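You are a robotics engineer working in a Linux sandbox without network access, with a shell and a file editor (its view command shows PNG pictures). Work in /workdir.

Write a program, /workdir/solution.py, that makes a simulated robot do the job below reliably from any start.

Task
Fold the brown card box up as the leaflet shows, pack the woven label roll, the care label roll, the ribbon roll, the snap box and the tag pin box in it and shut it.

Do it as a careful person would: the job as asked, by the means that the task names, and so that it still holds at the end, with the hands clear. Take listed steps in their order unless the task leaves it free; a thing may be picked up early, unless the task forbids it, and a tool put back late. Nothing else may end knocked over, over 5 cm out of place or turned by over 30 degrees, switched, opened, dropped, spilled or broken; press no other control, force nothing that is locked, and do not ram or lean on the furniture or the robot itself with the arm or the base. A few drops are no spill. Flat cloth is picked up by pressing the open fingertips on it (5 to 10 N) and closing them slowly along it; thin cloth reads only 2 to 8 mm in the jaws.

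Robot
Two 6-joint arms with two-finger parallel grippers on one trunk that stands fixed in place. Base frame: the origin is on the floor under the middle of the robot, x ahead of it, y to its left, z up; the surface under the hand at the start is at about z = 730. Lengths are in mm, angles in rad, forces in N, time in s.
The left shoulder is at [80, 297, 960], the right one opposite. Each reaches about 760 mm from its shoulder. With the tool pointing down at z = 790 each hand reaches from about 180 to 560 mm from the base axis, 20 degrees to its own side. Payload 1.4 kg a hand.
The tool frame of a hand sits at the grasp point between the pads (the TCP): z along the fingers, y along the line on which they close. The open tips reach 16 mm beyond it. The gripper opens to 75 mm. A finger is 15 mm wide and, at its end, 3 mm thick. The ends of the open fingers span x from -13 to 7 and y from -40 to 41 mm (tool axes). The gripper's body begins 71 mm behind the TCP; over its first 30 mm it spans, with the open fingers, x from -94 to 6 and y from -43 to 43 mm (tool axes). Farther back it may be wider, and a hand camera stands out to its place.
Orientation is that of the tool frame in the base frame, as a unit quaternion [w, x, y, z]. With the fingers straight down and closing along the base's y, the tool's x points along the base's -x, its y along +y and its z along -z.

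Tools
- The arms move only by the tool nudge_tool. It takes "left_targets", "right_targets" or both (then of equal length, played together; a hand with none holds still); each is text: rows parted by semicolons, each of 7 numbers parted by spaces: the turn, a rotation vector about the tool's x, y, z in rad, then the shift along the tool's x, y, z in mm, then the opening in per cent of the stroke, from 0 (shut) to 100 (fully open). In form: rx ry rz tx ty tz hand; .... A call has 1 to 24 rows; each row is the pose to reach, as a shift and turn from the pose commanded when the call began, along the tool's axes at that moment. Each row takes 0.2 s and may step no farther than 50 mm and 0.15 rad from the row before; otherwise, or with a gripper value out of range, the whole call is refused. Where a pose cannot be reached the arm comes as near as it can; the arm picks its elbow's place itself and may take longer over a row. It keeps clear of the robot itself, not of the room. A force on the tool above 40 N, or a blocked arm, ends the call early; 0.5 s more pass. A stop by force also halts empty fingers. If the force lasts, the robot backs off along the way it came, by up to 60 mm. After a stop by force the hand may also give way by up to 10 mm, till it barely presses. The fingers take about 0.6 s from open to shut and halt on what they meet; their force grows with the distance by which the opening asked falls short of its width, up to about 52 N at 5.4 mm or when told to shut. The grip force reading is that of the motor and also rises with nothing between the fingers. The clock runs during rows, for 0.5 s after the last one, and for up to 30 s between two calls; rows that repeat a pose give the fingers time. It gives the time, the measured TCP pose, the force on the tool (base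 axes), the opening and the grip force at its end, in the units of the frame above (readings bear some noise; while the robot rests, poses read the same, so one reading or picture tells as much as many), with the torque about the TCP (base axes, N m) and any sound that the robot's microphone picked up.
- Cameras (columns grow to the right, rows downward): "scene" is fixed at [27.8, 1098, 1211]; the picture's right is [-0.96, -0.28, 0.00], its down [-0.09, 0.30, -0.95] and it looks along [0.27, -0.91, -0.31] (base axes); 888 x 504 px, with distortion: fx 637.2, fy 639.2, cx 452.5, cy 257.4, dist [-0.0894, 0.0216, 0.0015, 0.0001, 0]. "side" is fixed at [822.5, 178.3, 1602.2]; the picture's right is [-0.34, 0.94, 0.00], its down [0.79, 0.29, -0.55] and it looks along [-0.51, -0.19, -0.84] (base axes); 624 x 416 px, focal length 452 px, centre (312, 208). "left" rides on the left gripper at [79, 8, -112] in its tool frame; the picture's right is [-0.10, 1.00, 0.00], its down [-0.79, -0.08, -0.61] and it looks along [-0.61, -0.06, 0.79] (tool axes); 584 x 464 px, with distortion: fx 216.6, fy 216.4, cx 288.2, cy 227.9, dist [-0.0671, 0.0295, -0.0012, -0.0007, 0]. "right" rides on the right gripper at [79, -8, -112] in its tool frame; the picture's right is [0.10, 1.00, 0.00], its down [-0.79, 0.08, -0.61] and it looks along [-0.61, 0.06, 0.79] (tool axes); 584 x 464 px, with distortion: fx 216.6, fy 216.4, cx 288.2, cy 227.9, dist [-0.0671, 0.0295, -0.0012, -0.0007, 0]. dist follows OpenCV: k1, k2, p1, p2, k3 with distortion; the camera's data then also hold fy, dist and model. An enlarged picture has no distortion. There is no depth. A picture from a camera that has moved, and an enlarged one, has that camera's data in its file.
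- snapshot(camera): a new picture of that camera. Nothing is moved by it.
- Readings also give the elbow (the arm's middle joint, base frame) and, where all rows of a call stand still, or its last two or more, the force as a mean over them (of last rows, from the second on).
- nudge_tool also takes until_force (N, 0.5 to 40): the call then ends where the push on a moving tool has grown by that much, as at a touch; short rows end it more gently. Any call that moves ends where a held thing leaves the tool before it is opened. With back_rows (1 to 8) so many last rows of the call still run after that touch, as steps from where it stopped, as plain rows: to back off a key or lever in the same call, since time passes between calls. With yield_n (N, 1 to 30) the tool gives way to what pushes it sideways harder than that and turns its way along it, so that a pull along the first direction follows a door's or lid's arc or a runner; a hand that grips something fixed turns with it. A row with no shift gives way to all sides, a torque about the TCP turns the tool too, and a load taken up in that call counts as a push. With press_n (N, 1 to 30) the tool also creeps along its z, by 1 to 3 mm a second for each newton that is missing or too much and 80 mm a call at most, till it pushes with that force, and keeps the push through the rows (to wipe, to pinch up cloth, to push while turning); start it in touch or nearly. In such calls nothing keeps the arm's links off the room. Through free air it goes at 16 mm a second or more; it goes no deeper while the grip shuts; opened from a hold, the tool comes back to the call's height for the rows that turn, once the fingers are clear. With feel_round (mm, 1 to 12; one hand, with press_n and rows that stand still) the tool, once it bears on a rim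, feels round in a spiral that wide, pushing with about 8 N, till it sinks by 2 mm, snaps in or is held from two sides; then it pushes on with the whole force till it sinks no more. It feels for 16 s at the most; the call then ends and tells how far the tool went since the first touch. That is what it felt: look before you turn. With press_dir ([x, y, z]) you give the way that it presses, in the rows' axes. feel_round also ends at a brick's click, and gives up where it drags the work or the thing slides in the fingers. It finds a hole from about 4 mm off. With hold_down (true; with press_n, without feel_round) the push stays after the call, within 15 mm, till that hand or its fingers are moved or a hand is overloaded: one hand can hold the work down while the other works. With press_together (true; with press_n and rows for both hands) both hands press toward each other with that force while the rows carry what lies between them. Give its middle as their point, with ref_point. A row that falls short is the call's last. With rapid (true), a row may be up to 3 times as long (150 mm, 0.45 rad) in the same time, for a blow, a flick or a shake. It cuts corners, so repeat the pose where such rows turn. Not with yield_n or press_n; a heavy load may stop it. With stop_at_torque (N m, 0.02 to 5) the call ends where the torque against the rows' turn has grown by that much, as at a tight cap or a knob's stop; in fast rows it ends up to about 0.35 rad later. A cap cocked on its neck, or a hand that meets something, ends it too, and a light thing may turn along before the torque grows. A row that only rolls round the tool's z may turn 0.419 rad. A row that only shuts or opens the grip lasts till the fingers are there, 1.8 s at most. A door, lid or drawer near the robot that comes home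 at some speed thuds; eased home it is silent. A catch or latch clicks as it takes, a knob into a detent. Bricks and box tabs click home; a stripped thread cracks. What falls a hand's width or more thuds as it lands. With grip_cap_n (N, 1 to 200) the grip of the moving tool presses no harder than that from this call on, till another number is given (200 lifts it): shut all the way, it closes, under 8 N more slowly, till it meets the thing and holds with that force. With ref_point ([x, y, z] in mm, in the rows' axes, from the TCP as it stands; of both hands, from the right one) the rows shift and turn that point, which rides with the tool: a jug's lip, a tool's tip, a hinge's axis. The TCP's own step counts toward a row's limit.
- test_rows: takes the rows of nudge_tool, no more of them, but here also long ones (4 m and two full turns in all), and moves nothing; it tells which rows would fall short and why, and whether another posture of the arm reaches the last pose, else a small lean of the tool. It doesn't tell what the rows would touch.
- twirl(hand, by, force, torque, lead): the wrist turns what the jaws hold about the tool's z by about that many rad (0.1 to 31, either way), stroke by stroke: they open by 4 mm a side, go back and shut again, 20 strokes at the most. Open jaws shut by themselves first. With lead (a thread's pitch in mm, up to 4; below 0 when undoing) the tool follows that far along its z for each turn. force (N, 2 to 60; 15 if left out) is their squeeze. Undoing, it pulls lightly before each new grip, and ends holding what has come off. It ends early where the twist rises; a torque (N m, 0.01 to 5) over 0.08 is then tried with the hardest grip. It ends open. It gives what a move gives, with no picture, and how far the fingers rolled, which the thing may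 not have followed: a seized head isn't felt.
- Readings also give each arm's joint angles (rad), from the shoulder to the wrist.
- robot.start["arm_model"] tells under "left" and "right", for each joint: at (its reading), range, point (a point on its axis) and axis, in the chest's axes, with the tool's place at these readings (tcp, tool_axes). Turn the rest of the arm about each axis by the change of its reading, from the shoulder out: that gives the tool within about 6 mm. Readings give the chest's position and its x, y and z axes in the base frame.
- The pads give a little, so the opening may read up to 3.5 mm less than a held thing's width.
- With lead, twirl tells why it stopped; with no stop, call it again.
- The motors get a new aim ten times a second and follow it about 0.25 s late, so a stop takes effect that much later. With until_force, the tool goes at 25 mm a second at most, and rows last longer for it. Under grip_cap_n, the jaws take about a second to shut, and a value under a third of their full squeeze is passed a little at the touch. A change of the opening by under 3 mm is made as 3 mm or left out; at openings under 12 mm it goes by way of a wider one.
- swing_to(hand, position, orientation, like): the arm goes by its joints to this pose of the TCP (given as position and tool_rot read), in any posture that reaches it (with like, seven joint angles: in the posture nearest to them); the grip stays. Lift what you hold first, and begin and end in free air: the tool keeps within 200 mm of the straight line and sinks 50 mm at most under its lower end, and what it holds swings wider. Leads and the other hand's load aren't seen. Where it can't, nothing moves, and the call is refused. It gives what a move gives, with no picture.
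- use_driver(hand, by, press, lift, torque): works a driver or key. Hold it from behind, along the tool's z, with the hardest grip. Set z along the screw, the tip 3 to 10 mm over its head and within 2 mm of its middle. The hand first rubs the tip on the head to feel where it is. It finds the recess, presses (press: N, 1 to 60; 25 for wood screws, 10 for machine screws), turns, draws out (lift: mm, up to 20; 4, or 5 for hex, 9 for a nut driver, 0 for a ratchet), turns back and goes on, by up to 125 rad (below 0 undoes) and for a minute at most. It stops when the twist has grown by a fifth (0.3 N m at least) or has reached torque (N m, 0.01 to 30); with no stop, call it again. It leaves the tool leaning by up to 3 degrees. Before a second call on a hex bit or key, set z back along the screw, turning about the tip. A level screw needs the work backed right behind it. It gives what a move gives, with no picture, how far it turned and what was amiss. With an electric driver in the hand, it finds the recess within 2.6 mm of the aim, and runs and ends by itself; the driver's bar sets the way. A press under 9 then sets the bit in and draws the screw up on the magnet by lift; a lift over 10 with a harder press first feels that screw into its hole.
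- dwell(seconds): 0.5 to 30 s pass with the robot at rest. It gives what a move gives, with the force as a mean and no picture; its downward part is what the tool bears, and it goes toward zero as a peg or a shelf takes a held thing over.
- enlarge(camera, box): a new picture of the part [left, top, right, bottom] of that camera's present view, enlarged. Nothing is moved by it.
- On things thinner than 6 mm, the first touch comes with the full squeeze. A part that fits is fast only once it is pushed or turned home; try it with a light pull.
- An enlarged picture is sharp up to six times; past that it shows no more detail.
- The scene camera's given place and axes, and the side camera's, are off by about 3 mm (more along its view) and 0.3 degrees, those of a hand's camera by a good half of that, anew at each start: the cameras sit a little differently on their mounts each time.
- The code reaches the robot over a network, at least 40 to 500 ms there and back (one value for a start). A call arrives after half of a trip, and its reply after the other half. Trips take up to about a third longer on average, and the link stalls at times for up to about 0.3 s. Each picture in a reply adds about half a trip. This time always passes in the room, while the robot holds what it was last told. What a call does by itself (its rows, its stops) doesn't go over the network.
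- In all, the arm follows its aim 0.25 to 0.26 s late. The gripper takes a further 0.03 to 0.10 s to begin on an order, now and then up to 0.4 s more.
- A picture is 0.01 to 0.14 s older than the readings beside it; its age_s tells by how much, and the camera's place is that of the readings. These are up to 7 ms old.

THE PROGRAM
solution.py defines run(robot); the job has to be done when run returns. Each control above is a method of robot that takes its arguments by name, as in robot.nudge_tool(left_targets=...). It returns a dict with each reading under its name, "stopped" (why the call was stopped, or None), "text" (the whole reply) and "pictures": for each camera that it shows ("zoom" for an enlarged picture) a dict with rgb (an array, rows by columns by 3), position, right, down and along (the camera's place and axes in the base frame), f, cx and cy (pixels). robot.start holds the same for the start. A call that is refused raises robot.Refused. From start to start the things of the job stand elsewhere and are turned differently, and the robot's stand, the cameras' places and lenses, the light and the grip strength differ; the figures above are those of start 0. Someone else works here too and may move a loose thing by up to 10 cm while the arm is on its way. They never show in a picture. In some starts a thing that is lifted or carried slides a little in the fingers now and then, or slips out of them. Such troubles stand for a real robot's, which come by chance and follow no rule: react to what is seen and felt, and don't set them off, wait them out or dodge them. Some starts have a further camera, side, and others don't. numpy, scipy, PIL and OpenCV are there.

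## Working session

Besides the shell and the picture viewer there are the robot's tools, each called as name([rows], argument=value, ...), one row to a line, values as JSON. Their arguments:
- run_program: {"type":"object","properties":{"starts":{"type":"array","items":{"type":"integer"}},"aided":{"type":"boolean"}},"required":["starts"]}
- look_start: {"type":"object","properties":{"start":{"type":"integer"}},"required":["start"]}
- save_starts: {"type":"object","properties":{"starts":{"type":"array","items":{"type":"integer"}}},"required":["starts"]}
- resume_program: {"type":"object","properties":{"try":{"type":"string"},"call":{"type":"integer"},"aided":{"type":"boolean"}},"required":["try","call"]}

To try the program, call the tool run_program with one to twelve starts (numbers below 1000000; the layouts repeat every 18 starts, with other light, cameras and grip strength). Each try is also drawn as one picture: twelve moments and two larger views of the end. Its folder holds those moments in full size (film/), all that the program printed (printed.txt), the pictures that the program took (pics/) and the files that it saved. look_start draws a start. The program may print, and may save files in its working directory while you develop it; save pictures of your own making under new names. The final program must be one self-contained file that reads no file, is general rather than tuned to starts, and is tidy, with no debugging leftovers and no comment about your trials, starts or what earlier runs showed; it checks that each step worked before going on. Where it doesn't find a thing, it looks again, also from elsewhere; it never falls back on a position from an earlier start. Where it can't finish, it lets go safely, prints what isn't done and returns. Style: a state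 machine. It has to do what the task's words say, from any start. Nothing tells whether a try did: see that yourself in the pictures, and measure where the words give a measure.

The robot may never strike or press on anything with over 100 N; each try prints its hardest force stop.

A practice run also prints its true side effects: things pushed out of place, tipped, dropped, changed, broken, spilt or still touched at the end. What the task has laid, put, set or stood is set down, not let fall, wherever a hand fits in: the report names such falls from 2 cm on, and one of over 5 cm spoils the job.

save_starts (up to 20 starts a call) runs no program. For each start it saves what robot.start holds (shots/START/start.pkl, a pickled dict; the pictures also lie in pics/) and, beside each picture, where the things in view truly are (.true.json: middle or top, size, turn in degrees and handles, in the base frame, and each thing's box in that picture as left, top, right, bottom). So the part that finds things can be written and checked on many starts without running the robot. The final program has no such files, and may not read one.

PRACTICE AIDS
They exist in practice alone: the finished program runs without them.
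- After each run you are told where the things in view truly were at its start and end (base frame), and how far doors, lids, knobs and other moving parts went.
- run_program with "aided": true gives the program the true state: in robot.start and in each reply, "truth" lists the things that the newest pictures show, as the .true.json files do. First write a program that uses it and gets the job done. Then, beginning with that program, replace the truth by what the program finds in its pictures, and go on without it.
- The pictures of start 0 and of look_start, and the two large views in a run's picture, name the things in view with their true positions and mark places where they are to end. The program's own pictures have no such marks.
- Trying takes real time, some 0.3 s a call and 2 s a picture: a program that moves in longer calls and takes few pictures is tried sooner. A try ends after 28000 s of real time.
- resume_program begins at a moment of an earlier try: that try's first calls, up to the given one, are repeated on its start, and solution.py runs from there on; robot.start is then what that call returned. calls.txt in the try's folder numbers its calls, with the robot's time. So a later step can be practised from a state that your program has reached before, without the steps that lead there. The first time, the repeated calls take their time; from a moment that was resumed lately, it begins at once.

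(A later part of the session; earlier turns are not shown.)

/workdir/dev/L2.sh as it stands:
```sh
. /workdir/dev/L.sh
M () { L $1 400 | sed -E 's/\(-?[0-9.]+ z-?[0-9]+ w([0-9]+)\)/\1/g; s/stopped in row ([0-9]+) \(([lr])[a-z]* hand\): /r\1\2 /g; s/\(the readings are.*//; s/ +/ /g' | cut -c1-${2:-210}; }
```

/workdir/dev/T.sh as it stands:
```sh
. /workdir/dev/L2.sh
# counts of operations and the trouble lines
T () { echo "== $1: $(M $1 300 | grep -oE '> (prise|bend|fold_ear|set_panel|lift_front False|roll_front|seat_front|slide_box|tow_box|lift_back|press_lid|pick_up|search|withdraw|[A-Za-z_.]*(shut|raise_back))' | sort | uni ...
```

run_program(starts=[226,228,229,230,231], aided=true)

```text
start 226: the program ran to its end; ended at 1060 s after 632 calls; force stops 0; side effects: none; picture: runs/162_start226/film.png
truly, at the start (base frame, mm): brown card box middle [418.0, -44.0, 731.0], turned 176.0 degrees; woven label roll middle [628.0, -319.0, 739.0], turned -4.0 degrees; brown card box inside top [418.0, -46.0, 733.0], turned 176.0 degrees; care label roll middle [598.0, -217.0, 740.0], turned 139.0 degrees; ribbon roll middle [644.0, 24.0, 738.0], turned -57.0 degrees; snap box middle [565.0, 168.0, 740.0], turned 119.0 degrees; tag pin box middle [660.0, 167.0, 740.0], turned 49.0 degrees; spare label bundle middle [385.0, 472.0, 742.0], turned -84.0 degrees; thread reel middle [465.0, 470.0, 757.0], turned 90.0 degrees; small square tray middle [420.0, 360.0, 741.0], turned -90.0 degrees; brown card box lid flap middle [399.0, -296.0, 731.0], turned to 0.0 degrees (shut 90.0, open 0.0); brown card box right lid wing middle [296.0, -212.0, 731.0], turned to 0.0 degrees (shut 90.0, open 0.0); folded yellow t-shirt middle [625.0, 400.0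, 761.0], turned -89.0 degrees; brown card box lid middle [405.0, -217.0, 731.0], turned to -0.0 degrees (shut 90.0, open 0.0); folded yellow t-shirt middle [635.0, 404.0, 740.0], turned -91.0 degrees; brown card box right back ear middle [293.0, -124.0, 731.0], turned to 0.0 degrees (shut 90.0, open 0.0)
truly, at the end (base frame, mm): brown card box middle [402.0, 79.0, 732.0], turned 174.0 degrees; woven label roll middle [628.0, -319.0, 739.0], turned -4.0 degrees; brown card box inside top [402.0, 77.0, 733.0], turned 174.0 degrees; care label roll middle [533.0, -340.0, 740.0], turned 108.0 degrees; ribbon roll middle [644.0, 24.0, 738.0], turned -57.0 degrees; snap box middle [634.0, 97.0, 740.0], turned 120.0 degrees; tag pin box middle [660.0, 167.0, 740.0], turned 49.0 degrees; brown card box wall top middle [409.0, 142.0, 777.0], turned to 89.2 degrees (shut 90.0, open 0.0); brown card box lid flap middle [375.0, -164.0, 747.0], turned to 57.1 degrees (shut 90.0, open 0.0); brown card box inner wall middle [408.0, 138.0, 755.0], turned to 89.9 degrees (shut 90.0, open 0.0); brown card box front wall middle [409.0, 145.0, 754.0], turned to 89.3 degrees (shut 90.0, open 0.0); brown card box right side middle [306.0, 89.0, 754.0], turned to 90.5 degrees (shut 90.0, open 0.0); brown card box right front ear middle [341.0, 149.0, 754.0], turned to 89.6 degrees (shut 90.0, open 0.0); brown card box right back ear middle [325.0, 27.0, 754.0], turned to 97.2 degrees (shut 90.0, open 0.0); brown card box left front ear middle [476.0, 134.0, 754.0], turned to 89.6 degrees (shut 90.0, open 0.0); brown card box left back ear middle [465.0, 8.0, 754.0], turned to 90.5 degrees (shut 90.0, open 0.0)
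truly, parts that move: brown card box lid flap turns from 90 (shut) to 0 (open) degrees: 0 at the start, 0 to 114.5 on the way, 57.1 at the end; brown card box right lid wing turns from 90 (shut) to 0 (open) degrees: 0 at the start, 0 to 172 on the way, 96.4 at the end; brown card box lid turns from 90 (shut) to 0 (open) degrees: -0 at the start, -0.2 to 4 on the way, 0.1 at the end; brown card box right back ear turns from 90 (shut) to 0 (open) degrees: 0 at the start, -78.9 to 170.5 on the way, 97.2 at the end; brown card box wall top turns from 90 (shut) to 0 (open) degrees: -0 at the start, -0.5 to 98.8 on the way, 89.2 at the end; brown card box inner wall turns from 90 (shut) to 0 (open) degrees: 0 at the start, -1.4 to 111.1 on the way, 89.9 at the end; brown card box front wall turns from 90 (shut) to 0 (open) degrees: -0 at the start, -0.2 to 90.7 on the way, 89.3 at the end; brown card box back wall turns from 90 (shut) to 0 (open) degrees: -0 at the start, -1.3 to 4.7 on the way, -0.2 at the end

start 228: the program ran to its end; ended at 991 s after 580 calls; force stops 0; side effects: none; picture: runs/162_start228/film.png
truly, at the start (base frame, mm): brown card box middle [439.0, -25.0, 731.0], turned -158.0 degrees; woven label roll middle [709.0, -210.0, 739.0], turned -125.0 degrees; brown card box inside top [440.0, -27.0, 733.0], turned -158.0 degrees; care label roll middle [714.0, -290.0, 740.0], turned -98.0 degrees; ribbon roll middle [704.0, -82.0, 738.0], turned 87.0 degrees; snap box middle [688.0, 78.0, 740.0], turned -137.0 degrees; tag pin box middle [585.0, 214.0, 740.0], turned 155.0 degrees; brown card box right back ear middle [361.0, -152.0, 731.0], turned to 0.0 degrees (shut 90.0, open 0.0); brown card box right lid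 wing middle [403.0, -229.0, 731.0], turned to 0.0 degrees (shut 90.0, open 0.0); brown card box right side middle [328.0, -70.0, 731.0], turned to 0.0 degrees (shut 90.0, open 0.0); brown card box inner wall middle [387.0, 105.0, 731.0], turned to 0.0 degrees (shut 90.0, open 0.0); brown card box back wall middle [472.0, -108.0, 731.0], turned to -0.0 degrees (shut 90.0, open 0.0); brown card box wall top middle [396.0, 82.0, 731.0], turned to -0.0 degrees (shut 90.0, open 0.0); brown card box lid middle [503.0, -186.0, 731.0], turned to -0.0 degrees (shut 90.0, open 0.0); brown card box right front ear middle [294.0, 16.0, 731.0], turned to -0.0 degrees (shut 90.0, open 0.0); brown card box front wall middle [406.0, 58.0, 731.0], turned to -0.0 degrees (shut 90.0, open 0.0)
truly, at the end (base frame, mm): brown card box middle [398.0, 78.0, 732.0], turned 173.0 degrees; woven label roll middle [709.0, -210.0, 739.0], turned -125.0 degrees; brown card box inside top [398.0, 76.0, 733.0], turned 173.0 degrees; care label roll middle [714.0, -290.0, 740.0], turned -98.0 degrees; ribbon roll middle [704.0, -82.0, 738.0], turned 87.0 degrees; snap box middle [688.0, 78.0, 740.0], turned -137.0 degrees; tag pin box middle [585.0, 214.0, 740.0], turned 155.0 degrees; brown card box wall top middle [406.0, 141.0, 777.0], turned to 87.2 degrees (shut 90.0, open 0.0); brown card box inner wall middle [405.0, 137.0, 755.0], turned to 91.8 degrees (shut 90.0, open 0.0); brown card box lid flap middle [369.0, -166.0, 747.0], turned to 55.6 degrees (shut 90.0, open 0.0); brown card box front wall middle [406.0, 144.0, 754.0], turned to 89.3 degrees (shut 90.0, open 0.0); brown card box right front ear middle [338.0, 149.0, 755.0], turned to 89.6 degrees (shut 90.0, open 0.0); brown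 card box right side middle [302.0, 89.0, 754.0], turned to 89.0 degrees (shut 90.0, open 0.0); brown card box right back ear middle [320.0, 25.0, 754.0], turned to 94.8 degrees (shut 90.0, open 0.0); brown card box left front ear middle [473.0, 133.0, 755.0], turned to 89.6 degrees (shut 90.0, open 0.0); brown card box left back ear middle [462.0, 5.0, 754.0], turned to 86.4 degrees (shut 90.0, open 0.0)
truly, parts that move: brown card box right back ear turns from 90 (shut) to 0 (open) degrees: 0 at the start, -25.5 to 172 on the way, 94.8 at the end; brown card box right lid wing turns from 90 (shut) to 0 (open) degrees: 0 at the start, 0 to 172 on the way, 96.7 at the end; brown card box right side turns from 90 (shut) to 0 (open) degrees: 0 at the start, 0 to 148.4 on the way, 89 at the end; brown card box inner wall turns from 90 (shut) to 0 (open) degrees: 0 at the start, -0.7 to 110.7 on the way, 91.8 at the end; brown card box back wall turns from 90 (shut) to 0 (open) degrees: -0 at the start, -1.8 to 5 on the way, -0.2 at the end; brown card box wall top turns from 90 (shut) to 0 (open) degrees: -0 at the start, -0.7 to 98.6 on the way, 87.2 at the end; brown card box lid turns from 90 (shut) to 0 (open) degrees: -0 at the start, -0.2 to 6.8 on the way, 0.1 at the end; brown card box right front ear turns from 90 (shut) to 0 (open) degrees: -0 at the start, -25.3 to 162.6 on the way, 89.6 at the end

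start 229: the program ran to its end; ended at 962 s after 587 calls; force stops 0; side effects: none; picture: runs/162_start229/film.png
truly, at the start (base frame, mm): brown card box middle [278.0, -134.0, 731.0], turned -155.0 degrees; woven label roll middle [571.0, -136.0, 739.0], turned 99.0 degrees; brown card box inside top [279.0, -135.0, 733.0], turned -155.0 degrees; care label roll middle [538.0, -352.0, 740.0], turned -56.0 degrees; ribbon roll middle [423.0, 27.0, 738.0], turned -85.0 degrees; snap box middle [470.0, -67.0, 740.0], turned -7.0 degrees; tag pin box middle [499.0, 50.0, 740.0], turned 158.0 degrees; thread reel middle [315.0, 470.0, 757.0], turned 90.0 degrees; folded yellow t-shirt middle [475.0, 400.0, 761.0], turned -89.0 degrees; brown card box lid middle [352.0, -291.0, 731.0], turned to -0.0 degrees (shut 90.0, open 0.0); brown card box left lid wing middle [451.0, -247.0, 731.0], turned to 0.0 degrees (shut 90.0, open 0.0); brown card box back wall middle [316.0, -215.0, 731.0], turned to -0.0 degrees (shut 90.0, open 0.0); brown card box lid flap middle [385.0, -363.0, 731.0], turned to 0.0 degrees (shut 90.0, open 0.0); folded yellow t-shirt middle [485.0, 404.0, 740.0], turned -91.0 degrees; brown card box left back ear middle [423.0, -163.0, 731.0], turned to 0.0 degrees (shut 90.0, open 0.0); spare label bundle middle [235.0, 472.0, 742.0], turned -84.0 degrees
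truly, at the end (base frame, mm): brown card box middle [392.0, 92.0, 732.0], turned 178.0 degrees; woven label roll middle [538.0, -272.0, 739.0], turned 102.0 degrees; brown card box inside top [392.0, 91.0, 733.0], turned 178.0 degrees; care label roll middle [538.0, -352.0, 740.0], turned -56.0 degrees; ribbon roll middle [597.0, -101.0, 738.0], turned -116.0 degrees; snap box middle [589.0, 132.0, 740.0], turned 93.0 degrees; tag pin box middle [601.0, -207.0, 740.0], turned 88.0 degrees; brown card box wall top middle [395.0, 156.0, 777.0], turned to 88.5 degrees (shut 90.0, open 0.0); brown card box lid flap middle [383.0, -149.0, 748.0], turned to 67.3 degrees (shut 90.0, open 0.0); brown card box inner wall middle [394.0, 152.0, 755.0], turned to 90.6 degrees (shut 90.0, open 0.0); brown card box front wall middle [395.0, 159.0, 754.0], turned to 89.3 degrees (shut 90.0, open 0.0); brown card box right front ear middle [326.0, 158.0, 754.0], turned to 89.6 degrees (shut 90.0, open 0.0); brown card box right side middle [295.0, 96.0, 754.0], turned to 89.1 degrees (shut 90.0, open 0.0); brown card box right back ear middle [319.0, 34.0, 754.0], turned to 94.0 degrees (shut 90.0, open 0.0); brown card box left front ear middle [463.0, 153.0, 754.0], turned to 89.6 degrees (shut 90.0, open 0.0); brown card box left back ear middle [461.0, 27.0, 754.0], turned to 90.1 degrees (shut 90.0, open 0.0)
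truly, parts that move: brown card box lid turns from 90 (shut) to 0 (open) degrees: -0 at the start, -0.3 to 5.1 on the way, 0.1 at the end; brown card box left lid wing turns from 90 (shut) to 0 (open) degrees: 0 at the start, 0 to 172 on the way, 97.9 at the end; brown card box back wall turns from 90 (shut) to 0 (open) degrees: -0 at the start, -1.2 to 4.2 on the way, -0.2 at the end; brown card box lid flap turns from 90 (shut) to 0 (open) degrees: 0 at the start, 0 to 134 on the way, 67.3 at the end; brown card box left back ear turns from 90 (shut) to 0 (open) degrees: 0 at the start, -10.3 to 164.4 on the way, 90.1 at the end; brown card box left front ear turns from 90 (shut) to 0 (open) degrees: -0 at the start, -25.4 to 157.9 on the way, 89.6 at the end; brown card box left side turns from 90 (shut) to 0 (open) degrees: 0 at the start, 0 to 148.3 on the way, 89.1 at the end; brown card box front wall turns from 90 (shut) to 0 (open) degrees: -0 at the start, -0.1 to 92.1 on the way, 89.3 at the end

start 230: the program ran to its end; ended at 998 s after 492 calls; force stops 1, the hardest at 40 N; side effects: none; picture: runs/162_start230/film.png
truly, at the start (base frame, mm): brown card box middle [438.0, 231.0, 731.0], turned 145.0 degrees; woven label roll middle [520.0, -42.0, 739.0], turned 133.0 degrees; brown card box inside top [437.0, 230.0, 733.0], turned 145.0 degrees; care label roll middle [673.0, -36.0, 740.0], turned 174.0 degrees; ribbon roll middle [642.0, 33.0, 738.0], turned -100.0 degrees; snap box middle [622.0, 107.0, 740.0], turned -33.0 degrees; tag pin box middle [629.0, 394.0, 740.0], turned -8.0 degrees; brown card box right back ear middle [290.0, 228.0, 731.0], turned to 0.0 degrees (shut 90.0, open 0.0); brown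 card box right side middle [341.0, 300.0, 731.0], turned to 0.0 degrees (shut 90.0, open 0.0); brown card box back wall middle [386.0, 159.0, 731.0], turned to -0.0 degrees (shut 90.0, open 0.0); brown card box right lid wing middle [248.0, 151.0, 731.0], turned to 0.0 degrees (shut 90.0, open 0.0); brown card box lid middle [338.0, 90.0, 731.0], turned to -0.0 degrees (shut 90.0, open 0.0); brown card box lid flap middle [292.0, 25.0, 731.0], turned to 0.0 degrees (shut 90.0, open 0.0); brown card box right front ear middle [394.0, 375.0, 731.0], turned to -0.0 degrees (shut 90.0, open 0.0); brown card box front wall middle [490.0, 304.0, 731.0], turned to -0.0 degrees (shut 90.0, open 0.0); brown card box left back ear middle [484.0, 90.0, 731.0], turned to 0.0 degrees (shut 90.0, open 0.0)
truly, at the end (base frame, mm): brown card box middle [387.0, 89.0, 732.0], turned 178.0 degrees; woven label roll middle [580.0, -229.0, 739.0], turned 100.0 degrees; brown card box inside top [387.0, 87.0, 733.0], turned 178.0 degrees; care label roll middle [673.0, -36.0, 740.0], turned 174.0 degrees; ribbon roll middle [642.0, 33.0, 738.0], turned -100.0 degrees; snap box middle [622.0, 107.0, 740.0], turned -33.0 degrees; tag pin box middle [629.0, 394.0, 740.0], turned -8.0 degrees; brown card box wall top middle [389.0, 153.0, 777.0], turned to 88.7 degrees (shut 90.0, open 0.0); brown card box inner wall middle [389.0, 149.0, 755.0], turned to 90.4 degrees (shut 90.0, open 0.0); brown card box lid flap middle [378.0, -154.0, 748.0], turned to 62.4 degrees (shut 90.0, open 0.0); brown card box front wall middle [389.0, 156.0, 754.0], turned to 89.3 degrees (shut 90.0, open 0.0); brown card box right front ear middle [321.0, 155.0, 754.0], turned to 89.6 degrees (shut 90.0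, open 0.0); brown card box right side middle [290.0, 92.0, 754.0], turned to 89.5 degrees (shut 90.0, open 0.0); brown card box right back ear middle [313.0, 29.0, 754.0], turned to 92.2 degrees (shut 90.0, open 0.0); brown card box left front ear middle [457.0, 150.0, 754.0], turned to 89.6 degrees (shut 90.0, open 0.0); brown card box left side middle [483.0, 86.0, 754.0], turned to 89.8 degrees (shut 90.0, open 0.0)
truly, parts that move: brown card box right back ear turns from 90 (shut) to 0 (open) degrees: 0 at the start, -26.2 to 168.2 on the way, 92.2 at the end; brown card box right side turns from 90 (shut) to 0 (open) degrees: 0 at the start, 0 to 148.7 on the way, 89.5 at the end; brown card box back wall turns from 90 (shut) to 0 (open) degrees: -0 at the start, -2 to 3.7 on the way, -0.2 at the end; brown card box right lid wing turns from 90 (shut) to 0 (open) degrees: 0 at the start, 0 to 172 on the way, 97.2 at the end; brown card box lid turns from 90 (shut) to 0 (open) degrees: -0 at the start, -0.2 to 2.2 on the way, 0.1 at the end; brown card box lid flap turns from 90 (shut) to 0 (open) degrees: 0 at the start, 0 to 122.3 on the way, 62.4 at the end; brown card box right front ear turns from 90 (shut) to 0 (open) degrees: -0 at the start, -26.1 to 162.8 on the way, 89.6 at the end; brown card box front wall turns from 90 (shut) to 0 (open) degrees: -0 at the start, -0.2 to 90.8 on the way, 89.3 at the end

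start 231: the program ran to its end; ended at 946 s after 471 calls; force stops 0; side effects: none; picture: runs/162_start231/film.png
truly, at the start (base frame, mm): brown card box middle [483.0, 128.0, 731.0], turned 164.0 degrees; woven label roll middle [568.0, -239.0, 739.0], turned 81.0 degrees; brown card box inside top [482.0, 126.0, 733.0], turned 164.0 degrees; care label roll middle [622.0, -60.0, 740.0], turned 75.0 degrees; ribbon roll middle [673.0, 123.0, 738.0], turned 0.0 degrees; snap box middle [687.0, 231.0, 740.0], turned 176.0 degrees; tag pin box middle [679.0, 311.0, 740.0], turned 26.0 degrees; brown card box right front ear middle [394.0, 249.0, 731.0], turned to -0.0 degrees (shut 90.0, open 0.0); brown card box right side middle [368.0, 161.0, 731.0], turned to 0.0 degrees (shut 90.0, open 0.0); brown card box right back ear middle [344.0, 76.0, 731.0], turned to 0.0 degrees (shut 90.0, open 0.0); brown card box front wall middle [508.0, 213.0, 731.0], turned to -0.0 degrees (shut 90.0, open 0.0); brown card box wall top middle [515.0, 238.0, 731.0], turned to -0.0 degrees (shut 90.0, open 0.0); brown card box inner wall middle [522.0, 263.0, 731.0], turned to 0.0 degrees (shut 90.0, open 0.0); brown card box back wall middle [458.0, 42.0, 731.0], turned to -0.0 degrees (shut 90.0, open 0.0); brown card box right lid wing middle [329.0, -11.0, 731.0], turned to 0.0 degrees (shut 90.0, open 0.0); small square tray middle [420.0, 460.0, 741.0], turned -90.0 degrees
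truly, at the end (base frame, mm): brown card box middle [384.0, 87.0, 732.0], turned 178.0 degrees; woven label roll middle [501.0, -314.0, 739.0], turned 81.0 degrees; brown card box inside top [384.0, 85.0, 733.0], turned 178.0 degrees; care label roll middle [600.0, -323.0, 740.0], turned 45.0 degrees; ribbon roll middle [673.0, 123.0, 738.0], turned 0.0 degrees; snap box middle [687.0, 231.0, 740.0], turned 176.0 degrees; tag pin box middle [679.0, 311.0, 740.0], turned 26.0 degrees; brown card box wall top middle [386.0, 150.0, 777.0], turned to 88.6 degrees (shut 90.0, open 0.0); brown card box inner wall middle [386.0, 146.0, 755.0], turned to 90.5 degrees (shut 90.0, open 0.0); brown card box lid flap middle [375.0, -156.0, 748.0], turned to 63.0 degrees (shut 90.0, open 0.0); brown card box front wall middle [387.0, 154.0, 754.0], turned to 89.4 degrees (shut 90.0, open 0.0); brown card box right side middle [288.0, 90.0, 754.0], turned to 91.4 degrees (shut 90.0, open 0.0); brown card box right front ear middle [319.0, 153.0, 753.0], turned to 89.6 degrees (shut 90.0, open 0.0); brown card box right back ear middle [311.0, 29.0, 753.0], turned to 95.3 degrees (shut 90.0, open 0.0); brown card box left front ear middle [454.0, 148.0, 753.0], turned to 89.6 degrees (shut 90.0, open 0.0); brown card box left back ear middle [452.0, 20.0, 754.0], turned to 87.2 degrees (shut 90.0, open 0.0)
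truly, parts that move: brown card box right front ear turns from 90 (shut) to 0 (open) degrees: -0 at the start, -27.5 to 172 on the way, 89.6 at the end; brown card box right side turns from 90 (shut) to 0 (open) degrees: 0 at the start, 0 to 149.2 on the way, 91.4 at the end; brown card box right back ear turns from 90 (shut) to 0 (open) degrees: 0 at the start, -27.7 to 172 on the way, 95.3 at the end; brown card box front wall turns from 90 (shut) to 0 (open) degrees: -0 at the start, -0.1 to 91.5 on the way, 89.4 at the end; brown card box wall top turns from 90 (shut) to 0 (open) degrees: -0 at the start, -0.2 to 98.9 on the way, 88.6 at the end; brown card box inner wall turns from 90 (shut) to 0 (open) degrees: 0 at the start, -0.4 to 110.5 on the way, 90.5 at the end; brown card box back wall turns from 90 (shut) to 0 (open) degrees: -0 at the start, -1.9 to 4 on the way, -0.2 at the end; brown card box right lid wing turns from 90 (shut) to 0 (open) degrees: 0 at the start, 0 to 172 on the way, 97.2 at the end
```

```bash
cd /workdir && cp v/checkpoint4.py solution.py; . dev/T.sh; for r in runs/162_start*; do echo "== $r"; grep -B1 -E "^(sides|ears|front|cover|clear):" $r/printed.txt | grep -v "^--" | sed -E 's/\(\[[^)]*\)//g; s/stopped in //g; s/the force on the tool passed its limit at 40 N.*/40N/' | cut -c1-170; done; M runs/162_start230 170 | tail -16; grep -n "^4[0-9][0-9] " runs/162_start230/calls.txt | awk '{print $1,$2,$4}' | sed -n '1,0p'
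```

```text
== runs/162_start226
> bend left side 170 L s11 (25,-0.15,1,0.2) R s25  gap29 LOOK@141 0.956 (0.637,0.956) [-0.2 -1.1 -0.2]
sides: the left hand cannot reach [503.  78. 762.]
> bend left side 170 L s10 (25,-0.15,1,0.2) R s25  gap29 BLOCK [ -1.   2. -19.  23.  -1.  -1.] [  0.  -1. -17.  22.  -0.  -0.] STOP@163 row 20 (left hand): the arm w
sides: stopped: row 20 (left hand): the arm was blocked; the commanded pose is now the measured one
== runs/162_start228
== runs/162_start229
> pick_up (woven label roll,right,16,0) ITEM@44 wlr 2.09 [-12.  -4.] 0 MISS@46 wlr ITEM@46 wlr 2.04 [-15.  -1.] 0
clear: the woven label roll has moved
> pick_up (woven label roll,right,31,0.262) MISS@55 wlr ITEM@55 wlr 2.05 [-17.   0.] 0
clear: the woven label roll has moved
== runs/162_start230
> bend right side 170 R s25 (0,0,1,0.2) L s20  gap29 SHORT@105 6
sides: a pose was out of reach
> prise left wing R s25 (-26,0,-1,0) STOP@413 row 4 (right hand): the force
cover: stopped: row 4 (right hand): 40N
> bend left wing 170 R s13 (-26,0.15,1,0.2) L s15  gap34 SHORT@452 14
cover: a pose was out of reach
== runs/162_start231
[308]> roll_front L s25 (0,0,1,0) R s18 gap33 STOP@320 r2l the held t @336 0.87 377,16,184 rs=90 ls=91 front=98/89 top=13/80 inner=6/99
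> seat_front L s25 (0,0,1) @342 heard: click, click 377,15,184 front=88/89 top=88/90 inner=91/89
[347]> tow_box L s25 (0,0,-1,0) 393,104,195 
> prise right wing R s25 (0,0,1,0) 75 75 58 58 56 75 56 56 54 = True
[376]> bend right wing 170 R s25 (26,-0.15,-1,0.2) L s20 gap37 389,104,195 rw=98/97
[394]> tow_box L s25 (0,0,-1,0) 383,93,178 
> prise left wing R s25 (-26,0,-1,0) STOP@413 r4r the force
cover: stopped: r4r the force on the tool passed its limit at 40 N 
> withdraw 383,91,178 lw=2/0
[421]> prise left wing R s24 (-13,0,-1,0) 75 74 59 57 56 74 56 56 54 = True
[436]> bend left wing 170 R s13 (-26,0.15,1,0.2) L s15 gap34 SHORT@452 14
cover: a pose was out of reach
> withdraw 386,92,178 lw=98/98
[461]> prise flap R s25 (0,0,-1,0) 74 74 58 56 55 75 56 55 53 = True
[476]> bend flap 125 R s25 (25,0,-1,0.2) L s5 gap31 386,87,178 flap=60/62
[492]stopped at 492
400:400 811.3 nudge_tool
```

```bash
cd /workdir && cmp solution.py runs/160_start214/solution.py && cmp solution.py runs/161_start231/solution.py && echo "solution.py is the file that ran starts 214-231" && python3 -c "import solution; print(solution.run)" && grep -c "" solution.py && grep -nE "open\(|pickle|truth|imwrite|\.save\(" solution.py; head -20 solution.py; tail -12 solution.py
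```

```text
solution.py is the file that ran starts 214-231
<function run at 0x7f92039c0ea0>
3505
"""Fold the brown card box, pack the three rolls and the two small boxes in it, and shut it.

Lengths are in mm, forces in N, arm angles in rad and crease angles in degrees (0 is flat).
The arms are soft, so a push is made by commanding the joints past the pose by load over stiffness.
Folded card springs back to about 0.6 of its fold, so a crease that has to stand is overfolded.
"""

import re
from collections import Counter, namedtuple
from contextlib import suppress
from functools import cached_property
from itertools import product

import cv2
import numpy as np
from scipy.spatial import KDTree
from scipy.spatial.distance import cdist
from scipy.spatial.transform import Rotation

HANDS = ('left', 'right')
            f'Not done: {reason} (state {self.state.__name__}). The lid is {lid}. Still to pack: {unpacked}.'
        )


def run(robot):
    job = Job(robot)
    try:
        job.run()
    except GiveUp as reason:
        job.abandon(reason)
    else:
        print('The box is folded, packed and shut.')
```

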